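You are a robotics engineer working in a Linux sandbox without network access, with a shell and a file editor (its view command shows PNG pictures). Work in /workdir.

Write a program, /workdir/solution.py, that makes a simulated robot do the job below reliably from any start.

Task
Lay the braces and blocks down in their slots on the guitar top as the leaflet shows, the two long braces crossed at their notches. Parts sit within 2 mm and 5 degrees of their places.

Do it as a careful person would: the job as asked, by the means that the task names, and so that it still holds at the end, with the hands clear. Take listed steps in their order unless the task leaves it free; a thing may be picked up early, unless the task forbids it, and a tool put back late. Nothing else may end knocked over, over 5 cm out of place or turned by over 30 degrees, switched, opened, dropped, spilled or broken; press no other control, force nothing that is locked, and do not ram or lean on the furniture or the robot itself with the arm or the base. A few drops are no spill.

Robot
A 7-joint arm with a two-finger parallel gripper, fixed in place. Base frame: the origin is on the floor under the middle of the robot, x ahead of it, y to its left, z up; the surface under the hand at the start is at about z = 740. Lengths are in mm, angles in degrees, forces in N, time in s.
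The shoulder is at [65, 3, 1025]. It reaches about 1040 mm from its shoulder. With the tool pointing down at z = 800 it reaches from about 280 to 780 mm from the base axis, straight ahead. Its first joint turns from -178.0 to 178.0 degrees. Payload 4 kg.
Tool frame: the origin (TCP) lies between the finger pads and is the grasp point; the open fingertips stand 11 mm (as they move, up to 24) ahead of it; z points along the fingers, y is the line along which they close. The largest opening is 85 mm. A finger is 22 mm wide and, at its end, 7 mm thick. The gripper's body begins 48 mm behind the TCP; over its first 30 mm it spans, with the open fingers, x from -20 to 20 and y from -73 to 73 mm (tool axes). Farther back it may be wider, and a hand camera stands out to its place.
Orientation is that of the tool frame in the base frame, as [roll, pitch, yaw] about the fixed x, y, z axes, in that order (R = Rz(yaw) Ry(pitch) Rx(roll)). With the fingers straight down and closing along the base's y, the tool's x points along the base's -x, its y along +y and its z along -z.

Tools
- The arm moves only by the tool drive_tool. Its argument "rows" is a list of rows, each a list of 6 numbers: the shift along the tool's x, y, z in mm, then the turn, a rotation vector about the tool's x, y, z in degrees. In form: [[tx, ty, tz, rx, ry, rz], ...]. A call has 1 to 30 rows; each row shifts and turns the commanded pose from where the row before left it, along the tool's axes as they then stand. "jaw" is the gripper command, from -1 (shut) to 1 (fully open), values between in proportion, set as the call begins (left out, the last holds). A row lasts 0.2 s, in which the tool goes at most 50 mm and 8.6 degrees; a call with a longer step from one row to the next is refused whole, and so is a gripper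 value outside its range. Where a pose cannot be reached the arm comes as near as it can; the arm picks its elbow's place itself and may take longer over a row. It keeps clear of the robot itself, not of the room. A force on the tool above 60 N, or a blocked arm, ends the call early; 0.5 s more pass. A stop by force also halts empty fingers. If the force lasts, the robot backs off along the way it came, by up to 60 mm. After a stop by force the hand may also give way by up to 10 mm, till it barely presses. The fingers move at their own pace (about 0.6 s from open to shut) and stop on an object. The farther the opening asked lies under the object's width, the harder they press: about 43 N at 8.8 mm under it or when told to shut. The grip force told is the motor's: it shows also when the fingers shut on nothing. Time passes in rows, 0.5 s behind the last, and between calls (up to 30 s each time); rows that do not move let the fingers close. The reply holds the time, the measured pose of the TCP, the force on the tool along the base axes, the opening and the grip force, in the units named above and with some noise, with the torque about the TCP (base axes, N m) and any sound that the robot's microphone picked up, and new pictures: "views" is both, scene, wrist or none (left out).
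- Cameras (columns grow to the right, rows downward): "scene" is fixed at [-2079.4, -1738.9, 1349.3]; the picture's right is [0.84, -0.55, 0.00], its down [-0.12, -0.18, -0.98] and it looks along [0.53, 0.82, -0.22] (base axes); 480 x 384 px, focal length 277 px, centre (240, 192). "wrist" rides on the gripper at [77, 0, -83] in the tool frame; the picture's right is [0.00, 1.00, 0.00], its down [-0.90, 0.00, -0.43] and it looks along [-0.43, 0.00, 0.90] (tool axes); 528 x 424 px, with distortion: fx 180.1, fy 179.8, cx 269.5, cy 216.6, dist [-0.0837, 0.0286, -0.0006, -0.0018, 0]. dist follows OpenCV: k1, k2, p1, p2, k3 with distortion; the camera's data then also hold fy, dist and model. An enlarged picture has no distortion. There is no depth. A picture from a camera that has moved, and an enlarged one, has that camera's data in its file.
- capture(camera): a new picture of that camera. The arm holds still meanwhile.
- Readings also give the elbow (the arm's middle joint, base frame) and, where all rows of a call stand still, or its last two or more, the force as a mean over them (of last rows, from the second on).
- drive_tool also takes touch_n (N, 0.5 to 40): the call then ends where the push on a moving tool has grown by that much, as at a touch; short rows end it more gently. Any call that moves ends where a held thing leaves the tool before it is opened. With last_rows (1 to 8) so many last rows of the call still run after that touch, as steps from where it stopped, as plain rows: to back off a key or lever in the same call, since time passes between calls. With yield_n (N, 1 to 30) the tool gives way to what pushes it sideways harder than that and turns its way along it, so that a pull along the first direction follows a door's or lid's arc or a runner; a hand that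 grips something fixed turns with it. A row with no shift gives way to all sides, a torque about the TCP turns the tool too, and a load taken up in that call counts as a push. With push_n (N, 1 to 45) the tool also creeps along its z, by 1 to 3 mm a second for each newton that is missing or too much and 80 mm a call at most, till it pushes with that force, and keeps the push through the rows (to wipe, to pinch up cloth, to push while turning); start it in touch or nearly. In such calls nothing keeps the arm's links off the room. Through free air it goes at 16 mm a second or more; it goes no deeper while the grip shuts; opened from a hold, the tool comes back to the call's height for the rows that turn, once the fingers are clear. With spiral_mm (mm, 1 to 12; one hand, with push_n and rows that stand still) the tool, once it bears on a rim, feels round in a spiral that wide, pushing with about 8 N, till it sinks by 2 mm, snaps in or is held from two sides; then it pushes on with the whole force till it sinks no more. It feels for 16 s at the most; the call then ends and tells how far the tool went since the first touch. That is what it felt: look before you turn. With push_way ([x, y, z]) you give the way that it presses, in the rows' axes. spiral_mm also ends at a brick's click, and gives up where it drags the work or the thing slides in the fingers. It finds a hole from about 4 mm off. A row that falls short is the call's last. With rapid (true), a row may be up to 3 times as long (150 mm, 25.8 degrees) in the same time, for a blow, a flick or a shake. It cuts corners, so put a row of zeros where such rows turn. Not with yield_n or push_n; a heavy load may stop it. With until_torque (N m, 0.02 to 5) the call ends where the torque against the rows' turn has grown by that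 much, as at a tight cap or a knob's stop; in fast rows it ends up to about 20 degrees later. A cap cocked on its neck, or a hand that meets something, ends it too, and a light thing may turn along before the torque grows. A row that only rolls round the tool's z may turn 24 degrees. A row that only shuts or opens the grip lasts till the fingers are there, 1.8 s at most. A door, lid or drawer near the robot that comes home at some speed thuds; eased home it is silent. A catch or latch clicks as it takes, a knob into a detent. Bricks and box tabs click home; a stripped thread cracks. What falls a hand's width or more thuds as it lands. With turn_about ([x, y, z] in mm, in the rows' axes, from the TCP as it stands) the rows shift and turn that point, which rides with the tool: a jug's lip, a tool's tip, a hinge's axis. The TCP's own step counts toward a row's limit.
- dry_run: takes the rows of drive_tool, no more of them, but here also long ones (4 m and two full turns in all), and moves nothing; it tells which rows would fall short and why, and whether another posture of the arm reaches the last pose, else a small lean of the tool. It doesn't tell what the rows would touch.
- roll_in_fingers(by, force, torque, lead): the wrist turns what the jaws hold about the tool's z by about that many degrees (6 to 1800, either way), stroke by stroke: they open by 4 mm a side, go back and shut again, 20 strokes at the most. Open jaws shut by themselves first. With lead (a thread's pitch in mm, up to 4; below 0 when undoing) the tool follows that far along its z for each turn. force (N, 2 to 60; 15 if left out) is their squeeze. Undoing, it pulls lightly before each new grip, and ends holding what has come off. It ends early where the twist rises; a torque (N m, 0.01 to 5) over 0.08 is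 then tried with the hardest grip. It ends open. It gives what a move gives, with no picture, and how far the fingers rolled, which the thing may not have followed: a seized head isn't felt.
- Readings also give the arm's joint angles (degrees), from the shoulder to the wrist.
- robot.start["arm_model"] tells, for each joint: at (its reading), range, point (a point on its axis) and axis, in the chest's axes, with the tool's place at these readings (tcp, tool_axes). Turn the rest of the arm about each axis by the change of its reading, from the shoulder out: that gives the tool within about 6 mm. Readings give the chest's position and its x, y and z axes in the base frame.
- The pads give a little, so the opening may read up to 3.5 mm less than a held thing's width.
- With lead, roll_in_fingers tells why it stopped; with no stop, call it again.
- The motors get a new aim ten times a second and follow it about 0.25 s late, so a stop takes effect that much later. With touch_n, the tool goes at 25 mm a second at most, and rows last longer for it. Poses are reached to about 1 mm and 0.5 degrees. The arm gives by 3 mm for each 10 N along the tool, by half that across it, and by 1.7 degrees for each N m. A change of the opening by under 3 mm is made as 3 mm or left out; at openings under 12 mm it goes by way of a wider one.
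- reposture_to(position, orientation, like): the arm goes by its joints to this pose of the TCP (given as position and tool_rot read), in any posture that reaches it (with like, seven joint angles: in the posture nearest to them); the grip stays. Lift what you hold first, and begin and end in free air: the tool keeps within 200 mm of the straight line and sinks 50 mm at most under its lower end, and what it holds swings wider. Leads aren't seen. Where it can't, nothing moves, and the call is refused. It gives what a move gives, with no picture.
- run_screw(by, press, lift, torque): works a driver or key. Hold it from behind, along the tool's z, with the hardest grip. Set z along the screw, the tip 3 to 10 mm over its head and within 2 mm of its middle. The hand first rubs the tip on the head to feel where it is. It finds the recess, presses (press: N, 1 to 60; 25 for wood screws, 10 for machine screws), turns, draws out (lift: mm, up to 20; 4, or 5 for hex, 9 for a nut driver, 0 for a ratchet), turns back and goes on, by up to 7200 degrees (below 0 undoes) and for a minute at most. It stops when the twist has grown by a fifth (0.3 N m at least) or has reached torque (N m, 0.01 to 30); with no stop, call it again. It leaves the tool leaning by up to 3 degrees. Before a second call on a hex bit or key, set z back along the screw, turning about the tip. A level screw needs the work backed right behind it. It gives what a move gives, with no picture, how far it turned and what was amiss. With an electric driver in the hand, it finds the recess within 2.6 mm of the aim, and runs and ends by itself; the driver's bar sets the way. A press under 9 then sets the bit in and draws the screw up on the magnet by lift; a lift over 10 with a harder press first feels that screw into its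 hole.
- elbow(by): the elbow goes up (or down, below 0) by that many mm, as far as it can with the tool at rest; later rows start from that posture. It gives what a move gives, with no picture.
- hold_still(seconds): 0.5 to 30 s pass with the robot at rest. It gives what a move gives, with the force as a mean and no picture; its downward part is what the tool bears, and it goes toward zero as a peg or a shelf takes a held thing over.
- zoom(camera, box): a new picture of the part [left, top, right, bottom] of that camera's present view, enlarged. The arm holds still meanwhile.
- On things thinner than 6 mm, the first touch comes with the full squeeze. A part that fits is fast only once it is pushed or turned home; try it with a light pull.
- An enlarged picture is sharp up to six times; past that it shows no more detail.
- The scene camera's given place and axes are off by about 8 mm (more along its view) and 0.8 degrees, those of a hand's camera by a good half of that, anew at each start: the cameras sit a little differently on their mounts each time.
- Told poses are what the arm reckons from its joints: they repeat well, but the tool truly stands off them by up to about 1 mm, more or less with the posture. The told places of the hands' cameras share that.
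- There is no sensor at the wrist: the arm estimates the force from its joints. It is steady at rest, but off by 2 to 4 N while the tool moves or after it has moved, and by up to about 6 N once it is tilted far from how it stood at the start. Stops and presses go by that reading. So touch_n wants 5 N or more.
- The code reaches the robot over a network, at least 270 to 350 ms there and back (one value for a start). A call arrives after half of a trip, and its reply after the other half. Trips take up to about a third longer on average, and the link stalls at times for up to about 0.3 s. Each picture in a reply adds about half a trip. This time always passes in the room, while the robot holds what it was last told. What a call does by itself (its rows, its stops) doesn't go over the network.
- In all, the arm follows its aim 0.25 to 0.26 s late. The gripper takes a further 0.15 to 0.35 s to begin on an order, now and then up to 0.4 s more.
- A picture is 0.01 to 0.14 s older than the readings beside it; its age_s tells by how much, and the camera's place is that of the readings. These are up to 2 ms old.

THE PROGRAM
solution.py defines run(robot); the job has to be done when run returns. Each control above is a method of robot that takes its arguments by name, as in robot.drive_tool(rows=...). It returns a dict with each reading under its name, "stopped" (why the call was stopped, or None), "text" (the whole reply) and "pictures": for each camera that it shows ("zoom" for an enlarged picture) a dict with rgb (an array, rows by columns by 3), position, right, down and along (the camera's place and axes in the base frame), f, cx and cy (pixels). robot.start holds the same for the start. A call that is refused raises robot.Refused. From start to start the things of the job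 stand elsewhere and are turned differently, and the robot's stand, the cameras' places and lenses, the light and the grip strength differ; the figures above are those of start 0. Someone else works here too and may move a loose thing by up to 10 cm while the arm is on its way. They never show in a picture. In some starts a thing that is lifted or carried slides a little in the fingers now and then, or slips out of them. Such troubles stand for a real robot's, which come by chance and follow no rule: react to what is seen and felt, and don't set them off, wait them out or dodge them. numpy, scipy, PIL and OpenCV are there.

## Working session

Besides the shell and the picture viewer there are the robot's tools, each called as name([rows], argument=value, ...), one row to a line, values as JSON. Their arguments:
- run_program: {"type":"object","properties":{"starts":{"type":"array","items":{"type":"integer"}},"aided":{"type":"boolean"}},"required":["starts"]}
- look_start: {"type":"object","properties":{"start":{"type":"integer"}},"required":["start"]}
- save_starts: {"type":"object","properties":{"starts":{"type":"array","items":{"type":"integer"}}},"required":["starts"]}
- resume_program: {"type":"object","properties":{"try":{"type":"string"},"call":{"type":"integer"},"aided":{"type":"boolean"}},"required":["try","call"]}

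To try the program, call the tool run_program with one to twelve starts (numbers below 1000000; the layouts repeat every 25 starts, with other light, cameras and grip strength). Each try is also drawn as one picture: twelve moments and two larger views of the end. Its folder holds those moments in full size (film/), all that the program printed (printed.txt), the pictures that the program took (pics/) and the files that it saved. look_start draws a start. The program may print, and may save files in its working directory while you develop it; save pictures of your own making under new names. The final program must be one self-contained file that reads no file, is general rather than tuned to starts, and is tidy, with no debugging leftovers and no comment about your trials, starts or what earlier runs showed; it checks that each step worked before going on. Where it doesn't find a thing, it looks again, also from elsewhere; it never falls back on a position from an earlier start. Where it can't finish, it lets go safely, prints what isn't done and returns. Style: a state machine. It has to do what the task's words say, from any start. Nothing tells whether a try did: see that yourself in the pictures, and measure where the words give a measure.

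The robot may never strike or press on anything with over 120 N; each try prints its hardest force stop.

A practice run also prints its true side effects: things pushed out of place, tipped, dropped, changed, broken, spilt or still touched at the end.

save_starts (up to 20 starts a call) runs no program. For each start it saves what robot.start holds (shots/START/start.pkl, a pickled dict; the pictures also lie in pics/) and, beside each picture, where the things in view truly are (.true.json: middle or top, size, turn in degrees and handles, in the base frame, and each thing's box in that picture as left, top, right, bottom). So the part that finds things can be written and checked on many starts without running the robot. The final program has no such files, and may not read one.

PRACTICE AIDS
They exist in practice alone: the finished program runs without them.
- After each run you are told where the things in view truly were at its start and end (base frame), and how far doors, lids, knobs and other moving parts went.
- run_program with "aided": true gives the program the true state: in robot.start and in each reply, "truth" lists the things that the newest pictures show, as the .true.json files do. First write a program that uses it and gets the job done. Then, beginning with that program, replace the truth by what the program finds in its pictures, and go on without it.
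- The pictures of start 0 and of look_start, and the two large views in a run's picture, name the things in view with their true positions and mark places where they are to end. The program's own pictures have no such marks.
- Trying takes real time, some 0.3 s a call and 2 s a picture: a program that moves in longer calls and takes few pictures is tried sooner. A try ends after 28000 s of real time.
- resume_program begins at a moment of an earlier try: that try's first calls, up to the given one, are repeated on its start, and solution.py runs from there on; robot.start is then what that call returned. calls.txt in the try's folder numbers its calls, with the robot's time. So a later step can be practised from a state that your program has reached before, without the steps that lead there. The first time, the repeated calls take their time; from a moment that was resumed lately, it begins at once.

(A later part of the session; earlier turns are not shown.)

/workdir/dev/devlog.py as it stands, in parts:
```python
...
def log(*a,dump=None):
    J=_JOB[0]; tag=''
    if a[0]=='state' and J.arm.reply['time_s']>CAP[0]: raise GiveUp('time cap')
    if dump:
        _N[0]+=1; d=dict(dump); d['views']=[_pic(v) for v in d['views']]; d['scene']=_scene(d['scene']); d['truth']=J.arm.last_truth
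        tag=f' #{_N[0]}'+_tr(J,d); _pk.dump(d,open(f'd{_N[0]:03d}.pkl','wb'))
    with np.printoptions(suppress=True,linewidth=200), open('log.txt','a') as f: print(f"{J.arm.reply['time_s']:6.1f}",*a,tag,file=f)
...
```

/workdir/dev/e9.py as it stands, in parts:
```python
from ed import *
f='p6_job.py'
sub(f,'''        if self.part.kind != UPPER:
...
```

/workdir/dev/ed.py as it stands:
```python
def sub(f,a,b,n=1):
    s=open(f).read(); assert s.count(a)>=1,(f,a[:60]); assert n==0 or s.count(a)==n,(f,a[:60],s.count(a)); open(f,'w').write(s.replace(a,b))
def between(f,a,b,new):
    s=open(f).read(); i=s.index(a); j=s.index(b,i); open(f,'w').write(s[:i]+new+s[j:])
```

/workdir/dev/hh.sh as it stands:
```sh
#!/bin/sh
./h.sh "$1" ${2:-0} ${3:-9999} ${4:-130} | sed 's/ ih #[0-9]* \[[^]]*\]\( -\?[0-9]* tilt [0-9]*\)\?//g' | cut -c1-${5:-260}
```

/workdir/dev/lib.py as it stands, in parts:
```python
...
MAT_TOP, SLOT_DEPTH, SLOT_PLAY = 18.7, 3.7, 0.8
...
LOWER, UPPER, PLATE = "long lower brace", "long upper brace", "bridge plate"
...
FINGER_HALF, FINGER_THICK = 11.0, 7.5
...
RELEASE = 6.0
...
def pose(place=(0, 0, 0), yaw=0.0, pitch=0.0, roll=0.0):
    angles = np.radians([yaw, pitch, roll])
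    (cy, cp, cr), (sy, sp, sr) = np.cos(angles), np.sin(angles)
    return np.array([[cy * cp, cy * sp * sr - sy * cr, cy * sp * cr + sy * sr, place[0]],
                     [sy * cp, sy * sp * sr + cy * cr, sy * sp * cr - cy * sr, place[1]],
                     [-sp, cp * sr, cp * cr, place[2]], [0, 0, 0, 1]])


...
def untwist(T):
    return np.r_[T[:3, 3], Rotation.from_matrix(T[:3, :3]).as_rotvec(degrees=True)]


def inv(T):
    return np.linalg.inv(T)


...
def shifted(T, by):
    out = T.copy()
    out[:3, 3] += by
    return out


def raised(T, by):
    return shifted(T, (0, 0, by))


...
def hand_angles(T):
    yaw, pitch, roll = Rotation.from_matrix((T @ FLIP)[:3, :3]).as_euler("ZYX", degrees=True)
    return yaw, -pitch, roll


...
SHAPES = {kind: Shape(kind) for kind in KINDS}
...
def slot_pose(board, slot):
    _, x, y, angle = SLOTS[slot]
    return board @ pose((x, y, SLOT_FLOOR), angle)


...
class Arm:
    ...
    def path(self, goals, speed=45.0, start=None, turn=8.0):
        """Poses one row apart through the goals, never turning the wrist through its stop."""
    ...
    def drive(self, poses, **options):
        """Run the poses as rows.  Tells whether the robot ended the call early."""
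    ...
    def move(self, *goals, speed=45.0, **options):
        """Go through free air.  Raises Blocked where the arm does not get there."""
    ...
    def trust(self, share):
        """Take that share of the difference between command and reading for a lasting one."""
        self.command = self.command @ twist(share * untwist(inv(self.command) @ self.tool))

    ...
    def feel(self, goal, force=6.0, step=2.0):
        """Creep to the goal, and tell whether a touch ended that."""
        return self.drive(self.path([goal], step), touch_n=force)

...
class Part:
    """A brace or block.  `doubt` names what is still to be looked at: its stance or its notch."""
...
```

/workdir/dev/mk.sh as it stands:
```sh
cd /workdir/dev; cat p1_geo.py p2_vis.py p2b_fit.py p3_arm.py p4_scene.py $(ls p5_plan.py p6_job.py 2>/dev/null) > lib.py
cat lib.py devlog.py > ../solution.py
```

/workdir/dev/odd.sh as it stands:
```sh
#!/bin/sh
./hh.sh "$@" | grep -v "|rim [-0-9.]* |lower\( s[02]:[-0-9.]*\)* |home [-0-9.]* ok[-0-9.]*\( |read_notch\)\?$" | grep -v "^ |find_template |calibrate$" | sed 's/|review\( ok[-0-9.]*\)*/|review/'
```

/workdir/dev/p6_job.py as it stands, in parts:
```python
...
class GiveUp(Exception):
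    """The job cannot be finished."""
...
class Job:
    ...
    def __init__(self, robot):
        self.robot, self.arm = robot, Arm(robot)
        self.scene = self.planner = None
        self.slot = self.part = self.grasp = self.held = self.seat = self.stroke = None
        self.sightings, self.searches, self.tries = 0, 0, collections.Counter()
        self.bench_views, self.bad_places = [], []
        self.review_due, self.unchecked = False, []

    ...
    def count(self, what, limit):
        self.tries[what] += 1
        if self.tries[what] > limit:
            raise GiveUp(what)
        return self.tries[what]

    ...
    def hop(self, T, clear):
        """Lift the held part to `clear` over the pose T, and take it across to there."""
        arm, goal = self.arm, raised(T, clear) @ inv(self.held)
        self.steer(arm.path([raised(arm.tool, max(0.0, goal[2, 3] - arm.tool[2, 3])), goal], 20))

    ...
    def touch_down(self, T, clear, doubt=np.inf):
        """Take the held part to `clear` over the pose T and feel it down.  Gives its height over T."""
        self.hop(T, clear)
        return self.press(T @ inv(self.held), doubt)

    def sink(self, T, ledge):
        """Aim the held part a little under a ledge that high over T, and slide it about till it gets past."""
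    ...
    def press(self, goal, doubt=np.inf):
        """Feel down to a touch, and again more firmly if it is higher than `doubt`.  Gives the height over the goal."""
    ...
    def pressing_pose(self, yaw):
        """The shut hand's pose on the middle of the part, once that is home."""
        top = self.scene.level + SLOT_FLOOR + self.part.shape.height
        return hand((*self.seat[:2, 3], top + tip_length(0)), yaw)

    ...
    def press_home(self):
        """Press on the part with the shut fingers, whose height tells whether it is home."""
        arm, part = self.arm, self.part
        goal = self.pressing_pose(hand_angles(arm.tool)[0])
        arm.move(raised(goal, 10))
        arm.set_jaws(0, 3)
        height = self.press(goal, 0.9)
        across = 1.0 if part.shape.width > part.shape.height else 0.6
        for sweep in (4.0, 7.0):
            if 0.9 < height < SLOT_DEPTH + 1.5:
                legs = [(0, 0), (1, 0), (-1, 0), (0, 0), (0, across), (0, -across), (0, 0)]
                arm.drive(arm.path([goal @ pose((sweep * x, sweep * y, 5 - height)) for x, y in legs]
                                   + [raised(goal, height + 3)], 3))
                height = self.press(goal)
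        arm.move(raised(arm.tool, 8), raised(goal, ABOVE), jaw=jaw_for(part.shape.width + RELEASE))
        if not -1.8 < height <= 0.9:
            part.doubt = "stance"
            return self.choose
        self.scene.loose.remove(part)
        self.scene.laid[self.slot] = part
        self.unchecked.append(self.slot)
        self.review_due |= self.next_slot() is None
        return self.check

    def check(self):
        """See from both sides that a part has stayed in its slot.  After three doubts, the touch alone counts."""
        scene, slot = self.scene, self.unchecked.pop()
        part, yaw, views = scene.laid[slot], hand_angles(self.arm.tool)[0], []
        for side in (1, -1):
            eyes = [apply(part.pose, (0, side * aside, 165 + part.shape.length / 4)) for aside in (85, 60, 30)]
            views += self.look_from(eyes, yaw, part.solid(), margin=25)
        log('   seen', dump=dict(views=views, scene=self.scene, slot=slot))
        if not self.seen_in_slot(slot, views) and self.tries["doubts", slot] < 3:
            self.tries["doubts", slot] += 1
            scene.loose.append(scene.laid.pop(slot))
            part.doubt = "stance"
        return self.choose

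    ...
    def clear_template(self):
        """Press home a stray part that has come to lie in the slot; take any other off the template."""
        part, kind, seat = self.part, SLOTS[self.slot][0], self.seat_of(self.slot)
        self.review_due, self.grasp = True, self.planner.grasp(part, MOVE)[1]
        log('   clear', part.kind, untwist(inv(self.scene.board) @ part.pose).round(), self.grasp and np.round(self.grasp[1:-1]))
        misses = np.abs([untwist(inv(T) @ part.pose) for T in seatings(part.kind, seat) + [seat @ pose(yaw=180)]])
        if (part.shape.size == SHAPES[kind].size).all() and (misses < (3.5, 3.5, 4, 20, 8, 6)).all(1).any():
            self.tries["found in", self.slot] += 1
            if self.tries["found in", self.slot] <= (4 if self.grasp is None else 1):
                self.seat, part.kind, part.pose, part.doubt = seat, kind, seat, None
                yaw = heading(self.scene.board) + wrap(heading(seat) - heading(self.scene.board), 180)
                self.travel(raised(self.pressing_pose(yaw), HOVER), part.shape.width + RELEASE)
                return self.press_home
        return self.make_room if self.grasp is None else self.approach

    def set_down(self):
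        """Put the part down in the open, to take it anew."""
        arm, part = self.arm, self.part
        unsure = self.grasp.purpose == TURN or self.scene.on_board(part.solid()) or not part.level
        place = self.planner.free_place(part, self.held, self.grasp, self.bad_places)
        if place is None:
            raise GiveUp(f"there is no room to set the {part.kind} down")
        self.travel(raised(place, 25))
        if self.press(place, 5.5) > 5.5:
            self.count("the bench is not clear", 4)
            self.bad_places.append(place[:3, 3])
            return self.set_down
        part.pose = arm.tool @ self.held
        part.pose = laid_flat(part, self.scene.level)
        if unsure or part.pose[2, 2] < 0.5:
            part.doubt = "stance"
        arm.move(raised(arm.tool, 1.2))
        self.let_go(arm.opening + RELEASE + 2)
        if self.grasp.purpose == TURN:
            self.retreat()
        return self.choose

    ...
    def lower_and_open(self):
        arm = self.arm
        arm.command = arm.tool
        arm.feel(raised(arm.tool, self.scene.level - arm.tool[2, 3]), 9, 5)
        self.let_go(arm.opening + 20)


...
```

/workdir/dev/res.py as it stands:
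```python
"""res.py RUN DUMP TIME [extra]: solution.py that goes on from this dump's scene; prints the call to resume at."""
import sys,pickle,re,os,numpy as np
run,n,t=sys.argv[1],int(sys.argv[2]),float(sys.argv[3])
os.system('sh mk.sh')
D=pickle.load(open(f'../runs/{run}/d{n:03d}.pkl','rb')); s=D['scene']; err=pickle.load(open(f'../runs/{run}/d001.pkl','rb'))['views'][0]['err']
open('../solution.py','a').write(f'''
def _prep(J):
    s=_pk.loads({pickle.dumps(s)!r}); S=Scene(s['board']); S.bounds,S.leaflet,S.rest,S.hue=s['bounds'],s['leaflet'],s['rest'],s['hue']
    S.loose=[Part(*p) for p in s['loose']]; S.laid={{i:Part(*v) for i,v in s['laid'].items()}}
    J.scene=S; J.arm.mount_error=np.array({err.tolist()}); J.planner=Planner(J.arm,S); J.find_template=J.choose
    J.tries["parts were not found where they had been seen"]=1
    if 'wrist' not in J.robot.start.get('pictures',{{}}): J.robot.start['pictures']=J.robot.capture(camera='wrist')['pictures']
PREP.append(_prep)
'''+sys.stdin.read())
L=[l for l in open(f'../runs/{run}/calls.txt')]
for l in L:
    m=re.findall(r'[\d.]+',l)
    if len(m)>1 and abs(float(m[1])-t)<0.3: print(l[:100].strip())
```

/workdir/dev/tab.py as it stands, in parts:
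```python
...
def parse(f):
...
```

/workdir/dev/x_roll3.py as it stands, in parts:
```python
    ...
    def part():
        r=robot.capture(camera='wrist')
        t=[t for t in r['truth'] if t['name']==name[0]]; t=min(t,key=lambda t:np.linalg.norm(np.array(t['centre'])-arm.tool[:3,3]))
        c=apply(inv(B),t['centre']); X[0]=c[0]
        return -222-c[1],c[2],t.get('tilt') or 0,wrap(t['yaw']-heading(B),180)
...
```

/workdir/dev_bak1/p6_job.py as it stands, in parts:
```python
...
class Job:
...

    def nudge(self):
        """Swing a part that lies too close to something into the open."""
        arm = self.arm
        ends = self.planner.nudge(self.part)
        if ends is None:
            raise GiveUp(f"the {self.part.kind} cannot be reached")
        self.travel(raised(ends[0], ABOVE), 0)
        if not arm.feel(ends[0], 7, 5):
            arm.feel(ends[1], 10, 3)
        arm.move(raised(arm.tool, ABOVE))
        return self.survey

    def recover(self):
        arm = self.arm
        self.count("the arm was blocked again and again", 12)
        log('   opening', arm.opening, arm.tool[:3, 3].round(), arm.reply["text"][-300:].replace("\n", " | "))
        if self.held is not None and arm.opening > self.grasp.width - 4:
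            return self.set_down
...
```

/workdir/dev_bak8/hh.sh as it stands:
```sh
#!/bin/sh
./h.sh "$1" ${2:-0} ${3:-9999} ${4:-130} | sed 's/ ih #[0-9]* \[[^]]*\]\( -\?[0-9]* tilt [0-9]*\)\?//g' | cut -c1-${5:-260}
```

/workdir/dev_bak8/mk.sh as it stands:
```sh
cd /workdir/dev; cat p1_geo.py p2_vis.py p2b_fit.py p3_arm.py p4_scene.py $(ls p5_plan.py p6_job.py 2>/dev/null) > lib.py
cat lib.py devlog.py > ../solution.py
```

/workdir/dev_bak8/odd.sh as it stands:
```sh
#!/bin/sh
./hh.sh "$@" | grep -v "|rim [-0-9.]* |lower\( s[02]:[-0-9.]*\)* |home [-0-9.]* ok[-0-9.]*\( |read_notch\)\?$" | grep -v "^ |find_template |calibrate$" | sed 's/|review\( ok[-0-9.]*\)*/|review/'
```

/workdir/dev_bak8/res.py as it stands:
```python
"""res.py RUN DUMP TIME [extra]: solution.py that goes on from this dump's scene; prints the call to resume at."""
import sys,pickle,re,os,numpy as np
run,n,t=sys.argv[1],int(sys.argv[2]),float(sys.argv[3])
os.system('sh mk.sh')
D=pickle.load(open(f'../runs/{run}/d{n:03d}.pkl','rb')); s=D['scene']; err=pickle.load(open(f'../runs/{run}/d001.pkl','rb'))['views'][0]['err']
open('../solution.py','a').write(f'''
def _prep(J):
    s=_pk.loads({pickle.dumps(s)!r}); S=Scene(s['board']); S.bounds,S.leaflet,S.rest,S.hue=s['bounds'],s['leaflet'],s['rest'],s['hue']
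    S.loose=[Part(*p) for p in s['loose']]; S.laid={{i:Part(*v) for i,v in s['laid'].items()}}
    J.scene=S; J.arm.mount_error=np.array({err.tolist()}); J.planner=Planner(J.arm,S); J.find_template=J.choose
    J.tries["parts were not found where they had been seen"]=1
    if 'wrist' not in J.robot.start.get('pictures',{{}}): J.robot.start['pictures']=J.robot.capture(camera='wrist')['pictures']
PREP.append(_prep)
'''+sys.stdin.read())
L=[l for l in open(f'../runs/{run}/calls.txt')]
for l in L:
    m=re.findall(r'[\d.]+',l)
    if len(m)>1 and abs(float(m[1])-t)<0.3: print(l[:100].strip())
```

```bash
cd /workdir/dev; for s in 30 33 35 39 32; do echo "== $s"; ./odd.sh 054_start$s; done
```

```text
== 30
42 level 739.5154993209994 [-0.81 -1.65 6.5 -0.43 0.07 0.35] |survey
65 found 16 [] #1
168 SLOT 2 bridge plate cost 2.8 [34, 22, 0, 0] lay [0. -0. 0] look 0.89 #10 grip 22.1 |lower 3.2 |home 0.3 ok-0.3
252 SLOT 4 short brace cost 0.6 [19, 7, 0, 0] lay [-180. -0. 0] look 0.99 #18 grip 6.8
273 TROUBLE stopped in row 21: the held thing left the tool |survey
310 found 11 [] #20 |search round #22 strays [short, 5502, 0.99, short, 55
354 clear short brace [94. 80. 19. -0. 0. 95] [19. 7. 0. 0] look 1.0 #23 |feel_ground grip 6.8 |set_down 0.2
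389 examined [short brace, [0, 0, 1], [-1, 0, -0]] #24 |review
511 SLOT 6 short brace cost 0.4 [19, 7, 0, 0] lay [-0. 0. 0] look 0.99 #34 grip 6.8 |rim -0.2 |lower s0:2.0 s0:2.0 s2:1.9 s4:2.0 s5:2.0 s6:1.8 |lift_off |rim -2.0 |lift_off |rim 3.5 1.5 |lift_off |set_down 0.3
617 examined [short brace, [0, 0, 1], [-2, -1, -0]] #39
800 SLOT 10 tone bar cost 0.0 [20, 8, 0, 0] lay [180. 0. -0] look 1.0 #56 grip 7.9 |rim -0.1 |lower s0:1.6 s0:0.2 |home -0.0 ok-0.0 |make_room look 1.0 #60 grip 7.9 |set_down -1.7
919 notch [0. 0.82 0. 0. ] #65
983 notch [0. 0. 0.33 0.03] #70
983 SLOT 13 long upper brace cost 2.0 [21, 9, 0, 0] lay [0. -0. 0] look 1.0 #71 grip 8.8 |cross s0:13.6 s0:5.4 |lower s0:0.8 s0:0.1 |home 0.3 ok-0.5
1085 SLOT 15 neck block cost 3.5 [40, 28, 18, 0] lay [180. 18. 0] look 0.99 #79 grip 28.1 |rim -0.6 |lower s0:1.6 s0:0.4 |home 0.2 ok-1.1 |review check [0.31 0.55 -0.7 ] 1.0 wrong 0 66 slot 4 end 3.6 5 ok-0.2 ok0.0 ok-0.1 ok0.1 ok0.7
== 33
44 level 739.5413456369547 [-2.67 -3.55 -2.53 -0.13 0.64 -0.02] |survey
69 found 16 [] #1 |make_room look 1.0 #2 grip 12.0 |set_down -0.1 |make_room look 1.0 #3 grip 9.2 |set_down -0.8 |make_room look 1.0 #4 grip 16.4 |set_down -1.8
214 SLOT 1 square cleat cost 0.2 [29, 17, 0, 0] lay [-90. -0. -0] look 0.99 #9 grip 16.8
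232 TROUBLE stopped in row 11: the held thing left the tool |survey
263 found 15 [square 1.00, tone b 0.00] #11
273 examined [square cleat, [0, 0, 1], [-1, 1, -0]] #12
280 examined [tone bar, [0, 0, 1], [0, 0, 2]] #13
280 SLOT 1 square cleat cost 4.8 [29, 17, -12, 0] lay [-180. -12. 0] look 1.0 #14 grip 16.8
302 TROUBLE stopped in row 14: the held thing left the tool |survey
335 found 14 [] #16 |search round #18 strays [squar, 3945, 0.97, squar, 39
379 clear square cleat [-45. -140. 19. -0. -0. 129] [29. 17. 0. 0] look 1.0 #19 |feel_ground grip 16.8 |set_down 0.1
415 examined [square cleat, [0, 0, 1], [0, -1, -0]] #20 |review
481 SLOT 2 bridge plate cost 3.0 [34, 22, 0, 0] lay [180. -0. -0] look 0.97 #26 grip 22.0 |lower 3.0 |home 0.0 ok-0.3
520 SLOT 3 short brace cost 0.4 [19, 7, 0, 0] lay [0. -0. 0] look 0.98 #30 grip 6.8
539 TROUBLE stopped in row 15: the held thing left the tool |survey
572 found 12 [] #32 |search round #34 strays [short, 3220, 0.98, short, 32
615 clear short brace [-1. -93. 19. 0. -0. 53] [19. 7. 0. 0] look 1.0 #35 |feel_ground grip 7.2 |set_down 0.1
649 examined [short brace, [0, 0, 1], [-1, -1, -0]] #36 |review
1094 notch [0.25 0.84 0.22 0.21] #74
1142 notch [0.12 0.1 0.71 0.09] #79
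1142 SLOT 13 long upper brace cost 2.7 [21, 9, 0, 0] lay [-180. 0. -0] look 1.0 #80 grip 8.8 |cross s0:14.0 s0:5.9 |lower s0:2.4 s0:-0.1 |home 0.1 ok-1.0
1189 SLOT 14 tail block cost 0.0 [27, 15, 0, 0] lay [-180. -0. 0] look 0.98 #84 grip 14.8
1206 TROUBLE stopped in row 9: the held thing left the tool |survey
1238 found 2 [tail b 1.00] #86
1246 examined [tail block, [0, 0, 1], [0, 1, -0]] #87
1289 SLOT 15 neck block cost 0.6 [40, 28, 0, 0] lay [-180. 0. -0] look 0.99 #92 grip 28.0 |rim 0.0 |lower s0:1.1 s0:0.2 |home 0.1 ok-1.4 |review |fini
== 35
40 level 739.5304757159628 [-4.07 1.32 4.1 0.02 -0.6 0.04] |survey
62 found 16 [] #1 |make_room look 1.0 #2 grip 16.0 |set_down 1.3
142 SLOT 1 square cleat cost 0.3 [29, 17, 0, 0] lay [-90. 0. -0] look 0.98 #7 grip 16.7
159 TROUBLE stopped in row 10: the held thing left the tool |survey
188 found 15 [square 1.00] #9
198 examined [square cleat, [0, 0, 1], [1, 0, -0]] #10
240 SLOT 2 bridge plate cost 2.9 [34, 22, 0, 0] lay [-0. -0. -0] look 0.98 #15 grip 22.0 |lower 2.6 |home -0.1 ok-0.1
318 SLOT 4 short brace cost 0.3 [19, 7, 0, 0] lay [180. -0. 0] look 0.99 #23 grip 6.8
338 TROUBLE stopped in row 21: the held thing left the tool |survey
369 found 11 [] #25 |search round #27 strays [short, 7004, 0.99, short, 70
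411 clear short brace [63. 16. 22. -71. -66. 66] [58. 46. 0. 0] look 1.0 #28 |feel_ground grip 46.1 |set_down 0.1
446 examined [short brace, [0, 1, -0], [-1, 0, -0]] #29 |review
467 SLOT 4 short brace cost 0.3 [19, 7, 0, 0] lay [-0. 0. -0] look 0.99 #31 grip 6.8 |rim 1.3 0.8 |lower s0:3.8 s2:1.2 s0:1.1 s2:0.6 |home -0.1 ok-0.4
522 SLOT 5 short brace cost 0.3 [19, 7, 0, 0] lay [180. 0. 0] look 1.0 #35 grip 6.8
539 TROUBLE stopped in row 15: the held thing left the tool |survey
572 found 10 [] #37 |search round #39 strays [short, 4917, 0.99, short, 49
612 clear short brace [-51. -152. 22. 40. 93. 106] [58. 46. 0. 0] look 1.0 #40 |feel_ground grip 46.1 |set_down 0.3
648 examined [short brace, [0, 1, -0], [-2, 1, -0]] #41 |review
720 SLOT 6 short brace cost 0.7 [19, 7, 0, 0] lay [-180. -0. 0] look 1.0 #47 grip 6.8 |rim 0.0 |lower s0:3.7 s2:1.5 s0:0.1 |home -0.3 ok-0.9 |stand_up look 0.98 #51 grip 46.1 |set_down 0.3
810 examined [short brace, [0, 0, 1], [-3, -3, -0]] #52
810 SLOT 7 short brace cost 0.3 [19, 7, 0, 0] lay [-180. 0. -0] look 0.99 #53 grip 6.8
828 TROUBLE stopped in row 14: the held thing left the tool |survey
858 found 8 [] #55 |search round #57 strays [short, 5482, 0.99, short, 54
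898 clear short brace [41. -136. 19. 0. -0. 143] [19. 7. 0. 0] look 1.0 #58 |feel_ground grip 6.8 |set_down 0.4
930 examined [short brace, [0, 0, 1], [0, 0, -0]] #59 |review
951 SLOT 7 short brace cost 0.3 [19, 7, 0, 0] lay [180. 0. -0] look 0.99 #61 grip 6.8
968 TROUBLE stopped in row 12: the held thing left the tool |survey
998 found 8 [] #63 |search round #65 strays [short, 6013, 0.99, short, 60
1039 clear short brace [58. -157. 22. 32. 108. 108] [58. 46. 0. 0] look 1.0 #66 |feel_ground grip 46.1 |set_down -0.1
1074 examined [short brace, [-0.01, 1. , -0.05], [-1, 0, -1]] #67 |review |stand_up look 0.99 #69 grip 46.1 |set_down 0.4
1143 examined [short brace, [0, 0, 1], [-2, -3, -0]] #70
1143 SLOT 7 short brace cost 0.3 [19, 7, 0, 0] lay [180. 0. 0] look 0.99 #71 grip 6.8 |rim -0.3 |lower s0:3.8 s2:1.5 s0:0.3 |home -0.0 ok-0.3 |stand_up look 0.99 #75 grip 46.1 |set_down -1.1
1220 examined [short brace, [-0. , 1. , -0.02], [0, -1, -1]] #76 |stand_up look 0.99 #77 grip 46.1 |set_down -1.6
1252 examined [short brace, [0, 1, -0], [0, 1, -0]] #78 |stand_up look 0.97 #79 grip 46.1 |set_down -0.0
1297 examined [short brace, [0, 0, 1], [-3, -2, -0]] #80
1297 SLOT 8 short brace cost 0.2 [19, 7, 0, 0] lay [180. 0. -0] look 0.99 #81 grip 0.0
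1317 examined [short brace, [0, 0, 1], [66, -33, 0]] #82
1488 notch [0.02 0.09 0.75 0.05] #99 |read_notch
1494 notch [0.24 0.91 0. 0.08] #100
1534 SLOT 13 long upper brace cost 2.8 [21, 9, 0, 0] lay [180. -0. -0] look 1.0 #105 grip 8.8 |cross s0:13.7 s0:6.5 |lower s0:3.6 s2:1.7 s0:0.1 |home 0.2 ok0.9
1625 SLOT 15 neck block cost 0.2 [40, 28, 0, 0] lay [-180. -0. 0] look 0.99 #113 grip 28.1 |rim -0.5 |lower s0:1.8 s0:0.7 |home -0.2 ok-1.4 |review check [1.21 1.03 0.09] 1.0 wrong 4 68 slot 4 end 6.0 5 ok-0.3 ok0.5 ok-0.3 ok0.0 ok0.
== 39
42 level 739.1498321660326 [-4.59 1.25 8.03 -0.27 -0.43 0.07] |survey
66 found 16 [] #1
161 SLOT 2 bridge plate cost 3.0 [34, 22, 0, 0] lay [0. -0. 0] look 0.98 #10 grip 22.1 |lower 2.6 |home 0.2 ok-0.2
240 SLOT 4 short brace cost 0.5 [19, 7, 0, 0] lay [0. -0. 0] look 0.99 #18 grip 0.0
262 examined [] #19 |survey
288 found 12 [short 1.00] #20
298 examined [short brace, [0, 0, 1], [1, 0, -0]] #21
561 SLOT 10 tone bar cost 0.3 [20, 8, 0, 0] lay [-0. -0. -0] look 0.99 #46 grip 7.9 |rim 1.5 -3.8 |lift_off |rim -0.4 |lower 3.4 |home 0.3 ok0.3
659 notch [0.82 0.18 0.07 0. ] #55
704 notch [0.2 0.16 0.55 0.01] #60
704 SLOT 13 long upper brace cost 2.1 [21, 9, 0, 0] lay [0. -0. 0] look 0.99 #61 grip 8.9 |cross s0:13.3 s0:7.2 s2:5.9 |lower s0:3.3 s2:3.1 s4:2.8 s5:2.7 s0:2.7 s2:2.4 s4:1.8 s5:1.7 s6:1.6 s0:1.7 s0:1.5 s2:1.4 s4:1.5 s5:1.4 s6:1.4 s0:1.9 s0:1.9 s2:1.5 s4:1.0 s
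913 examined [long lower brace, [0, 0, 1], [-2, 0, -0]] #64 check [2.4 -3.22 0.01] 0.55 wrong 57 2617 slot 12 end 4.7 2 round #66 strays [long , 10537, 0.98, long , 1
932 clear long lower brace [14. -7. 22. -31. -73. 115] [30. 18. 0. 0] look 1.0 #67 |feel_ground grip 18.2 |set_down 3.2
969 examined [long lower brace, [0, 1, -0], [-2, -3, -0]] #68 |review check [-0.31 0.43 -0.11] 1.0 wrong 0 72 slot 4 end 3.3 5 ok0.0 ok0.7 ok0.2 ok0.6 ok0.7 ok2.1 ok0.6 ok-0.2 |read_notch
1006 notch [0.11 0.15 0.16 0.66] #71 |stand_up |push look 0.98 #72 0.4 round #73 strays [long , 14550, 0.98, long , 1
1043 clear long lower brace [11. -211. 12. -10. 0. 0] [24. 12. 0. 0] look 1.0 #74 |feel_ground grip 9.2 |set_down -1.1
1081 examined [long lower brace, [0, 0, 1], [1, 0, -0]] #75 |review |read_notch
1112 notch [0.83 0.02 0.29 0.21] #77
1151 SLOT 13 long upper brace cost 0.2 [21, 9, 0, 0] lay [-0. 0. 0] look 1.0 #82 grip 9.2 |cross s0:13.9 s0:5.4 |lower s0:1.8 s0:-0.2 |home 0.2 ok1.0
1234 SLOT 15 neck block cost 0.2 [40, 28, 0, 0] lay [-0. -0. -0] look 0.99 #90 grip 28.1 |rim 2.2 -17.8 |lift_off |set_down 2.6
1274 SLOT 15 neck block cost 0.3 [40, 28, 0, 0] lay [0. -0. 0] look 0.99 #93 grip 28.1
1288 TROUBLE stopped in row 9: the held thing left the tool |survey
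1318 found 1 [neck b 1.00] #95
1325 examined [neck block, [0, 0, 1], [1, 0, -0]] #96
1325 SLOT 15 neck block cost 0.2 [40, 28, 0, 0] lay [-0. -0. -0] look 0.99 #97 grip 28.1 |rim -0.3 |lower s0:1.9 s0:0.5 |home 0.3 ok-1.5 |review check [0.24 0.5 0.12] 0.9 wrong 0 73 slot 4 end 3.7 5 ok0.9 ok1.0 ok1.1 ok0.9 ok0.9 ok1.3 
== 32
39 level 739.5046449433814 [5.01 3.98 0.89 -0.34 -0.13 0.22] |survey
63 found 16 [] #1 |make_room look 1.0 #2 grip 16.4 |set_down -2.0
146 SLOT 1 square cleat cost 0.1 [29, 17, 0, 0] lay [-180. 0. -0] look 0.98 #7 grip 0.0
169 examined [] #8 |survey
195 found 15 [square 1.00] #9
206 examined [square cleat, [0, 0, 1], [0, 0, -0]] #10
252 SLOT 2 bridge plate cost 3.0 [34, 22, 0, 0] lay [180. -0. -0] look 0.98 #15 grip 22.1 |lower 2.8 |home 0.2 ok0.2
334 SLOT 4 short brace cost 0.5 [19, 7, 0, 0] lay [0. -0. 0] look 0.99 #23 grip 0.0
357 examined [short brace, [-0.01, 0.01, 1. ], [-3, 70, -1]] #24
592 SLOT 9 thick brace cost 2.0 [24, 12, 0, 0] lay [-0. 0. 0] look 1.0 #46 grip 12.0
608 TROUBLE stopped in row 12: the held thing left the tool |survey
638 found 6 [] #48 |search round #50 strays [thick, 9767, 0.99, thick, 97
680 clear thick brace [3. 130. 21. -26. 0. 0] [30. 18. 0. 0] look 1.0 #51 |feel_ground grip 0.0 round #52 strays [thick, 8979, 0.99, thick, 89
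711 clear thick brace [4. 131. 21. -25. 0. 0] [30. 18. 0. 0] look 1.0 #53 |feel_ground grip 17.2 |set_down 6.5 6.0 |set_down 6.0 6.0 |set_down 5.8 5.9 |set_down 6.0 6.0 |set_down 5.8 5.7 6.2 6.1
```

```bash
cd /workdir/dev; tail -22 ../runs/054_start32/log.txt | cut -c1-160; tail -12 ../runs/054_start32/calls.txt | cut -c1-220; grep -n " 18[0-9]\.\| 21[4-6]\." ../runs/054_start25/calls.txt | cut -c1-150
```

```text
 733.0    at [96, 62, 30, 56, -28, 68, -115] 
 736.7    touch [ 0.01  0.1  -6.52  0.1   0.1   0.09] [-0.4, 0.1, 2.1] 
 739.6    touch [-0.2   0.03 -6.02  0.1   0.1   0.09] [-0.8, 0.3, 2.2] 
 739.6 state set_down 
 742.0    at [103, 61, 29, 57, -28, 68, -122] 
 745.9    touch [ 0.45 -0.38 -6.02 -0.2   0.2   0.09] [-0.5, 0.3, 1.9] 
 748.7    touch [ 0.17 -0.66 -6.02 -0.    0.1   0.19] [-1.3, -0.1, 1.9] 
 748.7 state set_down 
 751.8    at [109, 53, 22, 74, -21, 57, -129] 
 755.6    touch [ 0.63  0.98 -5.82  0.1  -0.   -0.21] [-0.9, 0.4, 2.5] 
 758.2    touch [ 0.35  0.41 -5.92  0.1  -0.   -0.21] [-1.2, 0.2, 2.2] 
 758.2 state set_down 
 761.7    at [91, 49, 6, 80, -6, 51, -69] 
 765.6    touch [ 0.21  0.89 -6.02 -0.1  -0.    0.29] [-0.3, 0.8, 3.5] 
 768.2    touch [ 0.07  0.24 -6.02  0.2   0.1  -0.11] [0.2, 0.4, 3.5] 
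 768.2 state set_down 
 774.1    at [-1, 48, 9, 83, -8, 49, -3] 
 778.0    touch [ 0.17  0.55 -5.82 -0.1   0.3   0.09] [-0.2, 0.8, 2.3] 
 780.6    touch [ 0.36  0.5  -5.72  0.3   0.    0.09] [0.4, 1.4, 3.5] 
 783.1    at [-1, 48, 8, 83, -8, 50, -3] 
 787.0    touch [-0.46 -0.63 -6.22 -0.1  -0.2   0.09] [-1.9, -0.3, 2.1] 
 789.6    touch [-0.53 -0.5  -6.12 -0.1  -0.    0.09] [-1.9, -0.7, 1.9] 
413 768.2 s drive_tool
414 774.1 s drive_tool
415 778.0 s drive_tool
416 780.6 s drive_tool
417 783.1 s drive_tool
418 787.0 s drive_tool
419 789.6 s drive_tool
420 791.1 s drive_tool
421 793.1 s drive_tool
422 795.7 s drive_tool
423 798.9 s drive_tool
424 801.6 s reposture_to
97:97 180.5 s drive_tool
98:98 182.3 s drive_tool
99:99 183.5 s drive_tool
100:100 184.6 s drive_tool
101:101 186.4 s drive_tool
102:102 189.1 s drive_tool
109:109 214.4 s drive_tool
110:110 216.2 s drive_tool
```

```bash
cd /workdir/dev; cat ed.py; cat > e10.py <<'EOF'
from ed import *
f='p6_job.py'
sub(f,'''        self.hop(T, clear)
        return self.press(T @ inv(self.held), doubt)
''','''        self.hop(T, clear)
        self.arm.trust(0.7)
        return self.press(T @ inv(self.held), doubt)
''')
sub(f,'''        across = 1.0 if part.shape.width > part.shape.height else 0.6
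        for sweep in (4.0, 7.0):
''','''        if part.kind == PLATE and height > 0.9 and self.tries["nudges"] < 3:
            return self.nudge
        across = 1.0 if part.shape.width > part.shape.height else 0.6
        for sweep in () if part.kind == PLATE else (4.0, 7.0):
''')
sub(f,'''    def check(self):
''','''    def nudge(self):
        """Push towards the slot from each side, just over the mat: that gets the thin plate off the rim."""
        arm, shape = self.arm, self.part.shape
        self.count("the plate does not drop into its slot", 8)
        middle = raised(self.pressing_pose(hand_angles(arm.tool)[0]), SLOT_DEPTH - shape.height)
        for turn in (90, 270, 0, 180):
            edge = shape.width / 2 + FINGER_THICK if turn % 180 else shape.length / 2 + FINGER_HALF
            start, end = (shifted(middle, (self.seat @ pose(yaw=turn))[:3, 0] * (edge + by)) for by in (13, -0.4))
            arm.move(raised(arm.tool, max(0.0, middle[2, 3] + 12 - arm.tool[2, 3])), raised(start, 12), jaw=-1)
            height = self.press(start) + 0.8
            arm.drive(arm.path([raised(start, height), raised(end, height)], 3) + [raised(end, height)])
            log('   nudge', untwist(inv(end) @ arm.tool).round(2), arm.reply["force"])
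        arm.move(raised(arm.tool, 12))
        return self.press_home

    def check(self):
''')
sub(f,'''self.tries["nudges"] < 3''','''self.tries["the plate does not drop into its slot"] % 3 < 2''')
sub(f,'''        if (part.shape.size == SHAPES[kind].size).all() and (misses < (3.5, 3.5, 4, 20, 8, 6)).all(1).any():
''','''        stuck = part.kind == PLATE and self.grasp is None
        near = (misses < np.array((3.5, 3.5, 4, 20, 8, 6)) * (3.5 if stuck else 1)).all(1).any()
        if near and (part.shape.size == SHAPES[kind].size).all():
''')
sub(f,'''part.shape.width + RELEASE)
                return self.press_home
''','''part.shape.width + RELEASE)
                return self.nudge if stuck else self.press_home
''')
sub(f,'''        if self.press(place, 5.5) > 5.5:
            self.count("the bench is not clear", 4)
            self.bad_places.append(place[:3, 3])
            return self.set_down
''','''        height = self.press(place, 5.5)
        if height > 5.5 and all(abs(height - other) > 1.5 for _, other in self.snags[-1:]):
            self.count("the bench is not clear", 8)
            self.snags.append((place[:3, 3], height))
            return self.set_down
''')
sub(f,'''self.grasp, self.bad_places)''','''self.grasp, [place for place, _ in self.snags])''')
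sub(f,'''self.bench_views, self.bad_places = [], []''','''self.bench_views, self.snags = [], []''')
sub(f,'''        if unsure or part.pose[2, 2] < 0.5:''','''        if unsure or height > 5.5 or part.pose[2, 2] < 0.5:''')
sub(f,'''        arm.command = arm.tool
        arm.feel(raised(arm.tool, self.scene.level - arm.tool[2, 3]), 9, 5)
''','''        arm.move(raised(arm.tool, 10))
        arm.feel(raised(arm.tool, self.scene.level - arm.tool[2, 3]), 9, 3)
''')
EOF
python3 e10.py; grep -n "does not drop" p6_job.py
```

```text
def sub(f,a,b,n=1):
    s=open(f).read(); assert s.count(a)>=1,(f,a[:60]); assert n==0 or s.count(a)==n,(f,a[:60],s.count(a)); open(f,'w').write(s.replace(a,b))
def between(f,a,b,new):
    s=open(f).read(); i=s.index(a); j=s.index(b,i); open(f,'w').write(s[:i]+new+s[j:])
10:# Ways to slide a part that does not drop into its slot: along, across, and its ends round.
535:        if part.kind == PLATE and height > 0.9 and self.tries["the plate does not drop into its slot"] % 3 < 2:
557:        self.count("the plate does not drop into its slot", 8)
```

```bash
cd /workdir/dev; cat > e10.py <<'EOF'
from ed import *
f='p6_job.py'
sub(f,'''height > 0.9 and self.tries["the plate does not drop into its slot"] % 3 < 2:
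            return self.nudge
        across = 1.0 if part.shape.width > part.shape.height else 0.6
''','''height > 0.9 and not self.nudged:
            return self.nudge
        self.nudged, across = False, 1.0 if part.shape.width > part.shape.height else 0.6
''')
sub(f,'''middle[2, 3] + 12 - arm.tool[2, 3])), raised(start, 12), jaw=-1)''','''middle[2, 3] + 18 - arm.tool[2, 3])), raised(start, 18), jaw=-1)''')
sub(f,'''        arm.move(raised(arm.tool, 12))
        return self.press_home''','''        arm.move(raised(arm.tool, 12))
        self.nudged = True
        return self.press_home''')
sub(f,'''        self.review_due, self.unchecked = False, []''','''        self.review_due, self.nudged, self.unchecked = False, False, []''')
between(f,'''        stuck = part.kind == PLATE''','''            self.tries["found in", self.slot] += 1''','''        near, half_in = ((misses < times * np.array((3.5, 3.5, 4, 20, 8, 6))).all(1).any() for times in (1, 3.5))
        if (part.shape.size == SHAPES[kind].size).all() and (near or half_in and kind == PLATE):
''')
sub(f,'''return self.nudge if stuck else self.press_home''','''return self.press_home if near else self.nudge''')
EOF
python3 e10.py; python3 res.py 054_start25 13 227.2 <<'EOF'
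def _p2(J):
    S=J.scene; S.loose.append(Part(PLATE, raised(slot_pose(S.board,2),2), "stance"))
    g=J.press_home
    def ph():
        r=g()
        if r==J.check: J.check(); raise GiveUp('test done')
        return r
    ph.__name__='press_home'; J.press_home=ph
PREP.append(_p2)
EOF
```

```text
117 227.2 s drive_tool
```

```bash
cd /workdir/dev; grep -n "nudge" p6_job.py; tail -22 ../solution.py | cut -c1-160; python3 -c "import ast;ast.parse(open('/workdir/solution.py').read());print('ok')"; ls ../runs | tail -3
```

```text
40:        self.review_due, self.nudged, self.unchecked = False, False, []
535:        if part.kind == PLATE and height > 0.9 and not self.nudged:
536:            return self.nudge
537:        self.nudged, across = False, 1.0 if part.shape.width > part.shape.height else 0.6
554:    def nudge(self):
565:            log('   nudge', untwist(inv(end) @ arm.tool).round(2), arm.reply["force"])
567:        self.nudged = True
609:                return self.press_home if near else self.nudge
        def zoom(s,**k):
            r=z(**k); J.arm.last_truth=r.get('truth'); return r
    J.arm.robot=R()
    for f in PREP: f(J)
    J.run()

def _prep(J):
    s=_pk.loads(b'\x80\x04\x95\x1f\r\x00\x00\x00\x00\x00\x00}\x94(\x8c\x05board\x94\x8c\x16numpy._core.multiarray\x94\x8c\x0c_reconstruct\x94\x93\x94\x8c\x05num
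    S.loose=[Part(*p) for p in s['loose']]; S.laid={i:Part(*v) for i,v in s['laid'].items()}
    J.scene=S; J.arm.mount_error=np.array([-2.434873825491252, -1.7084940565103324, -2.484049466335364, 0.03544893945657507, -0.15105325770790987, -0.2197741914
    J.tries["parts were not found where they had been seen"]=1
    if 'wrist' not in J.robot.start.get('pictures',{}): J.robot.start['pictures']=J.robot.capture(camera='wrist')['pictures']
PREP.append(_prep)
def _p2(J):
    S=J.scene; S.loose.append(Part(PLATE, raised(slot_pose(S.board,2),2), "stance"))
    g=J.press_home
    def ph():
        r=g()
        if r==J.check: J.check(); raise GiveUp('test done')
        return r
    ph.__name__='press_home'; J.press_home=ph
PREP.append(_p2)
ok
054_start35
054_start38
054_start39
```

resume_program(try="054_start25", call=117, aided=true)

```text
start 25: the program ran to its end; ended at 363 s after 64 calls; force stops 0; side effects: none; picture: runs/055_start25/film.png
truly, at the start (base frame, mm): long lower brace middle [588.0, -111.0, 748.0], turned -47.0 degrees; long upper brace middle [209.0, -448.0, 748.0], turned -47.0 degrees; thick brace middle [651.0, -109.0, 749.0], turned -36.0 degrees; tone bar middle [163.0, -678.0, 747.0], turned -42.0 degrees; tone bar middle [347.0, -633.0, 747.0], turned -59.0 degrees; short brace middle [62.0, -474.0, 745.0], turned -64.0 degrees; short brace middle [196.0, -618.0, 745.0], turned -58.0 degrees; short brace middle [318.0, -696.0, 745.0], turned -68.0 degrees; short brace middle [731.0, -115.0, 745.0], turned -30.0 degrees; flat strip middle [799.0, -31.0, 744.0], turned -34.0 degrees; neck block middle [375.0, -753.0, 760.0], turned 104.0 degrees; tail block middle [115.0, -590.0, 760.0], turned -140.0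 degrees; bridge plate middle [566.0, 32.0, 752.0], turned -46.0 degrees; square cleat middle [86.0, -423.0, 743.0], turned -10.0 degrees
truly, at the end (base frame, mm): long lower brace middle [588.0, -111.0, 748.0], turned -47.0 degrees; long upper brace middle [209.0, -448.0, 748.0], turned -47.0 degrees; thick brace middle [651.0, -109.0, 749.0], turned -36.0 degrees; tone bar middle [163.0, -678.0, 747.0], turned -42.0 degrees; tone bar middle [347.0, -633.0, 747.0], turned -59.0 degrees; short brace middle [62.0, -474.0, 745.0], turned -64.0 degrees; short brace middle [679.0, -3.0, 745.0], turned -22.0 degrees; short brace middle [196.0, -618.0, 745.0], turned -58.0 degrees; short brace middle [684.0, -62.0, 745.0], turned -41.0 degrees; short brace middle [318.0, -696.0, 745.0], turned -68.0 degrees; short brace middle [731.0, -115.0, 745.0], turned -30.0 degrees; flat strip middle [529.0, -183.0, 759.0], turned -45.0 degrees; neck block middle [375.0, -753.0, 760.0], turned 104.0 degrees; tail block middle [115.0, -590.0, 760.0], turned -140.0 degrees; bridge plate middle [369.0, -341.0, 757.0], turned -45.0 degrees; square cleat middle [255.0, -369.0, 758.0], turned 0.0 degrees
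Not finished: test done. Not laid: short brace, short brace, short brace, short brace, short brace, short brace, thick brace, tone bar, tone bar, long lower brace, long upper brace, tail block, neck block
```

```bash
cd /workdir/dev; grep -v " at \| reg " ../runs/055_start25/log.txt | cut -c1-150
```

```text
 227.2 state choose 
 227.2 state examine 
 238.8    round [ 369. -341.  759.]  #1
 238.8    strays [('bridg', 15253, 0.95), ('bridg', 15253, 0.95), ('bridg', 15253, 0.95), ('bridg', 15253, 0.95), ('bridg', 15253, 0.95), ('bridg', 15
 238.8 state choose 
 238.8 state clear_template 
 238.8    clear bridge plate [ -0. -55.  17.   1. -27. 178.] None 
 244.8 state nudge 
 250.0    touch [-0.23  0.59  0.18 -0.2  -0.1   0.1 ] [-1.4, 0.2, 1.0] 
 252.6    nudge [ 0.62 -0.36 -0.62 -0.2  -0.1   0.1 ] [-1.2, -0.4, 0.4] 
 257.9    touch [ 0.66 -0.54  0.08 -0.1  -0.1   0.1 ] [-0.3, -0.8, 0.9] 
 260.5    nudge [-0.47  0.27 -0.12  0.3  -0.1   0.1 ] [-1.2, 0.2, -1.0] 
 266.0    touch [-0.37  0.73  0.28  0.3  -0.1   0.1 ] [-0.9, -0.7, 1.8] 
 268.6    nudge [ 0.52  0.09 -0.12 -0.1   0.4   0.1 ] [-0.1, -1.2, 0.6] 
 274.2    touch [-0.06  0.31  0.38 -0.1   0.4   0.1 ] [-1.0, 0.6, 1.1] 
 276.8    nudge [ 0.48 -0.74 -0.52 -0.2  -0.1  -0.4 ] [-1.8, -0.5, 0.6] 
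 277.8 state press_home 
 283.4    touch [ 0.68  0.   -1.92 -0.1  -0.    0.  ] [-0.6, -1.5, 2.5] 
 285.8    touch [ 0.54 -0.   -1.92 -0.1  -0.    0.1 ] [-0.4, -0.8, 1.4] 
 287.6 state choose 
 287.6 state examine 
 298.3    round [ 369. -341.  757.]  #2
 298.3    strays [('bridg', 16608, 0.96), ('bridg', 16608, 0.96), ('bridg', 16608, 0.96), ('bridg', 16608, 0.96), ('bridg', 16608, 0.96), ('bridg', 16
 298.3 state choose 
 298.3 state clear_template 
 298.3    clear bridge plate [ -0. -60.  17.   2. -15. 179.] None 
 304.5 state press_home 
 309.9    touch [-0.33 -0.38 -2.2   0.3   0.2  -0.1 ] [-1.4, -0.8, 1.1] 
 312.2    touch [-0.19 -0.53 -2.2   0.1   0.1  -0.1 ] [-1.1, 0.2, 3.1] 
 312.2 state nudge 
 316.9    touch [-0.17  0.71  0.4   0.1  -0.   -0.  ] [-0.7, 0.0, 2.2] 
 319.6    nudge [ 0.32 -1.02 -0.9   0.1   0.2  -0.  ] [0.2, -0.6, 0.4] 
 325.1    touch [ 0.5  -1.05  0.2  -0.1  -0.2  -0.  ] [0.2, -0.8, 0.7] 
 327.7    nudge [-0.27  0.4  -0.2  -0.1   0.4   0.  ] [-0.6, -1.0, 0.0] 
 333.3    touch [-0.02  0.29  0.2  -0.1   0.3   0.  ] [0.5, -0.1, -0.2] 
 335.9    nudge [ 0.01  0.77 -0.3  -0.1  -0.1  -0.  ] [-1.0, -0.4, -0.7] 
 341.5    touch [-0.21 -0.07  0.2   0.4  -0.2   0.  ] [-1.0, -1.9, 0.9] 
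 344.1    nudge [-0.18 -0.06 -0.6  -0.1  -0.2  -0.  ] [-0.5, 0.4, 0.2] 
 345.1 state press_home 
 350.9    touch [ 0.31 -0.17  0.2  -0.1  -0.2  -0.  ] [-1.3, -0.3, 0.5] 
 357.7    seen  #3
 357.7    check [-0.03 -0.64 -0.03] 0.9 wrong 1248 11167 slot 2 end 0.2 2 
```

```bash
cd /workdir/dev; python3 - <<'EOF'
from ed import *
f='p6_job.py'
sub(f,'for by in (13, -0.4))','for by in (13, -1.3))')
sub(f,'height = self.press(start) + 0.8','height = self.press(start) + 1.0')
EOF
sh mk.sh
```

```text
(no output)
```

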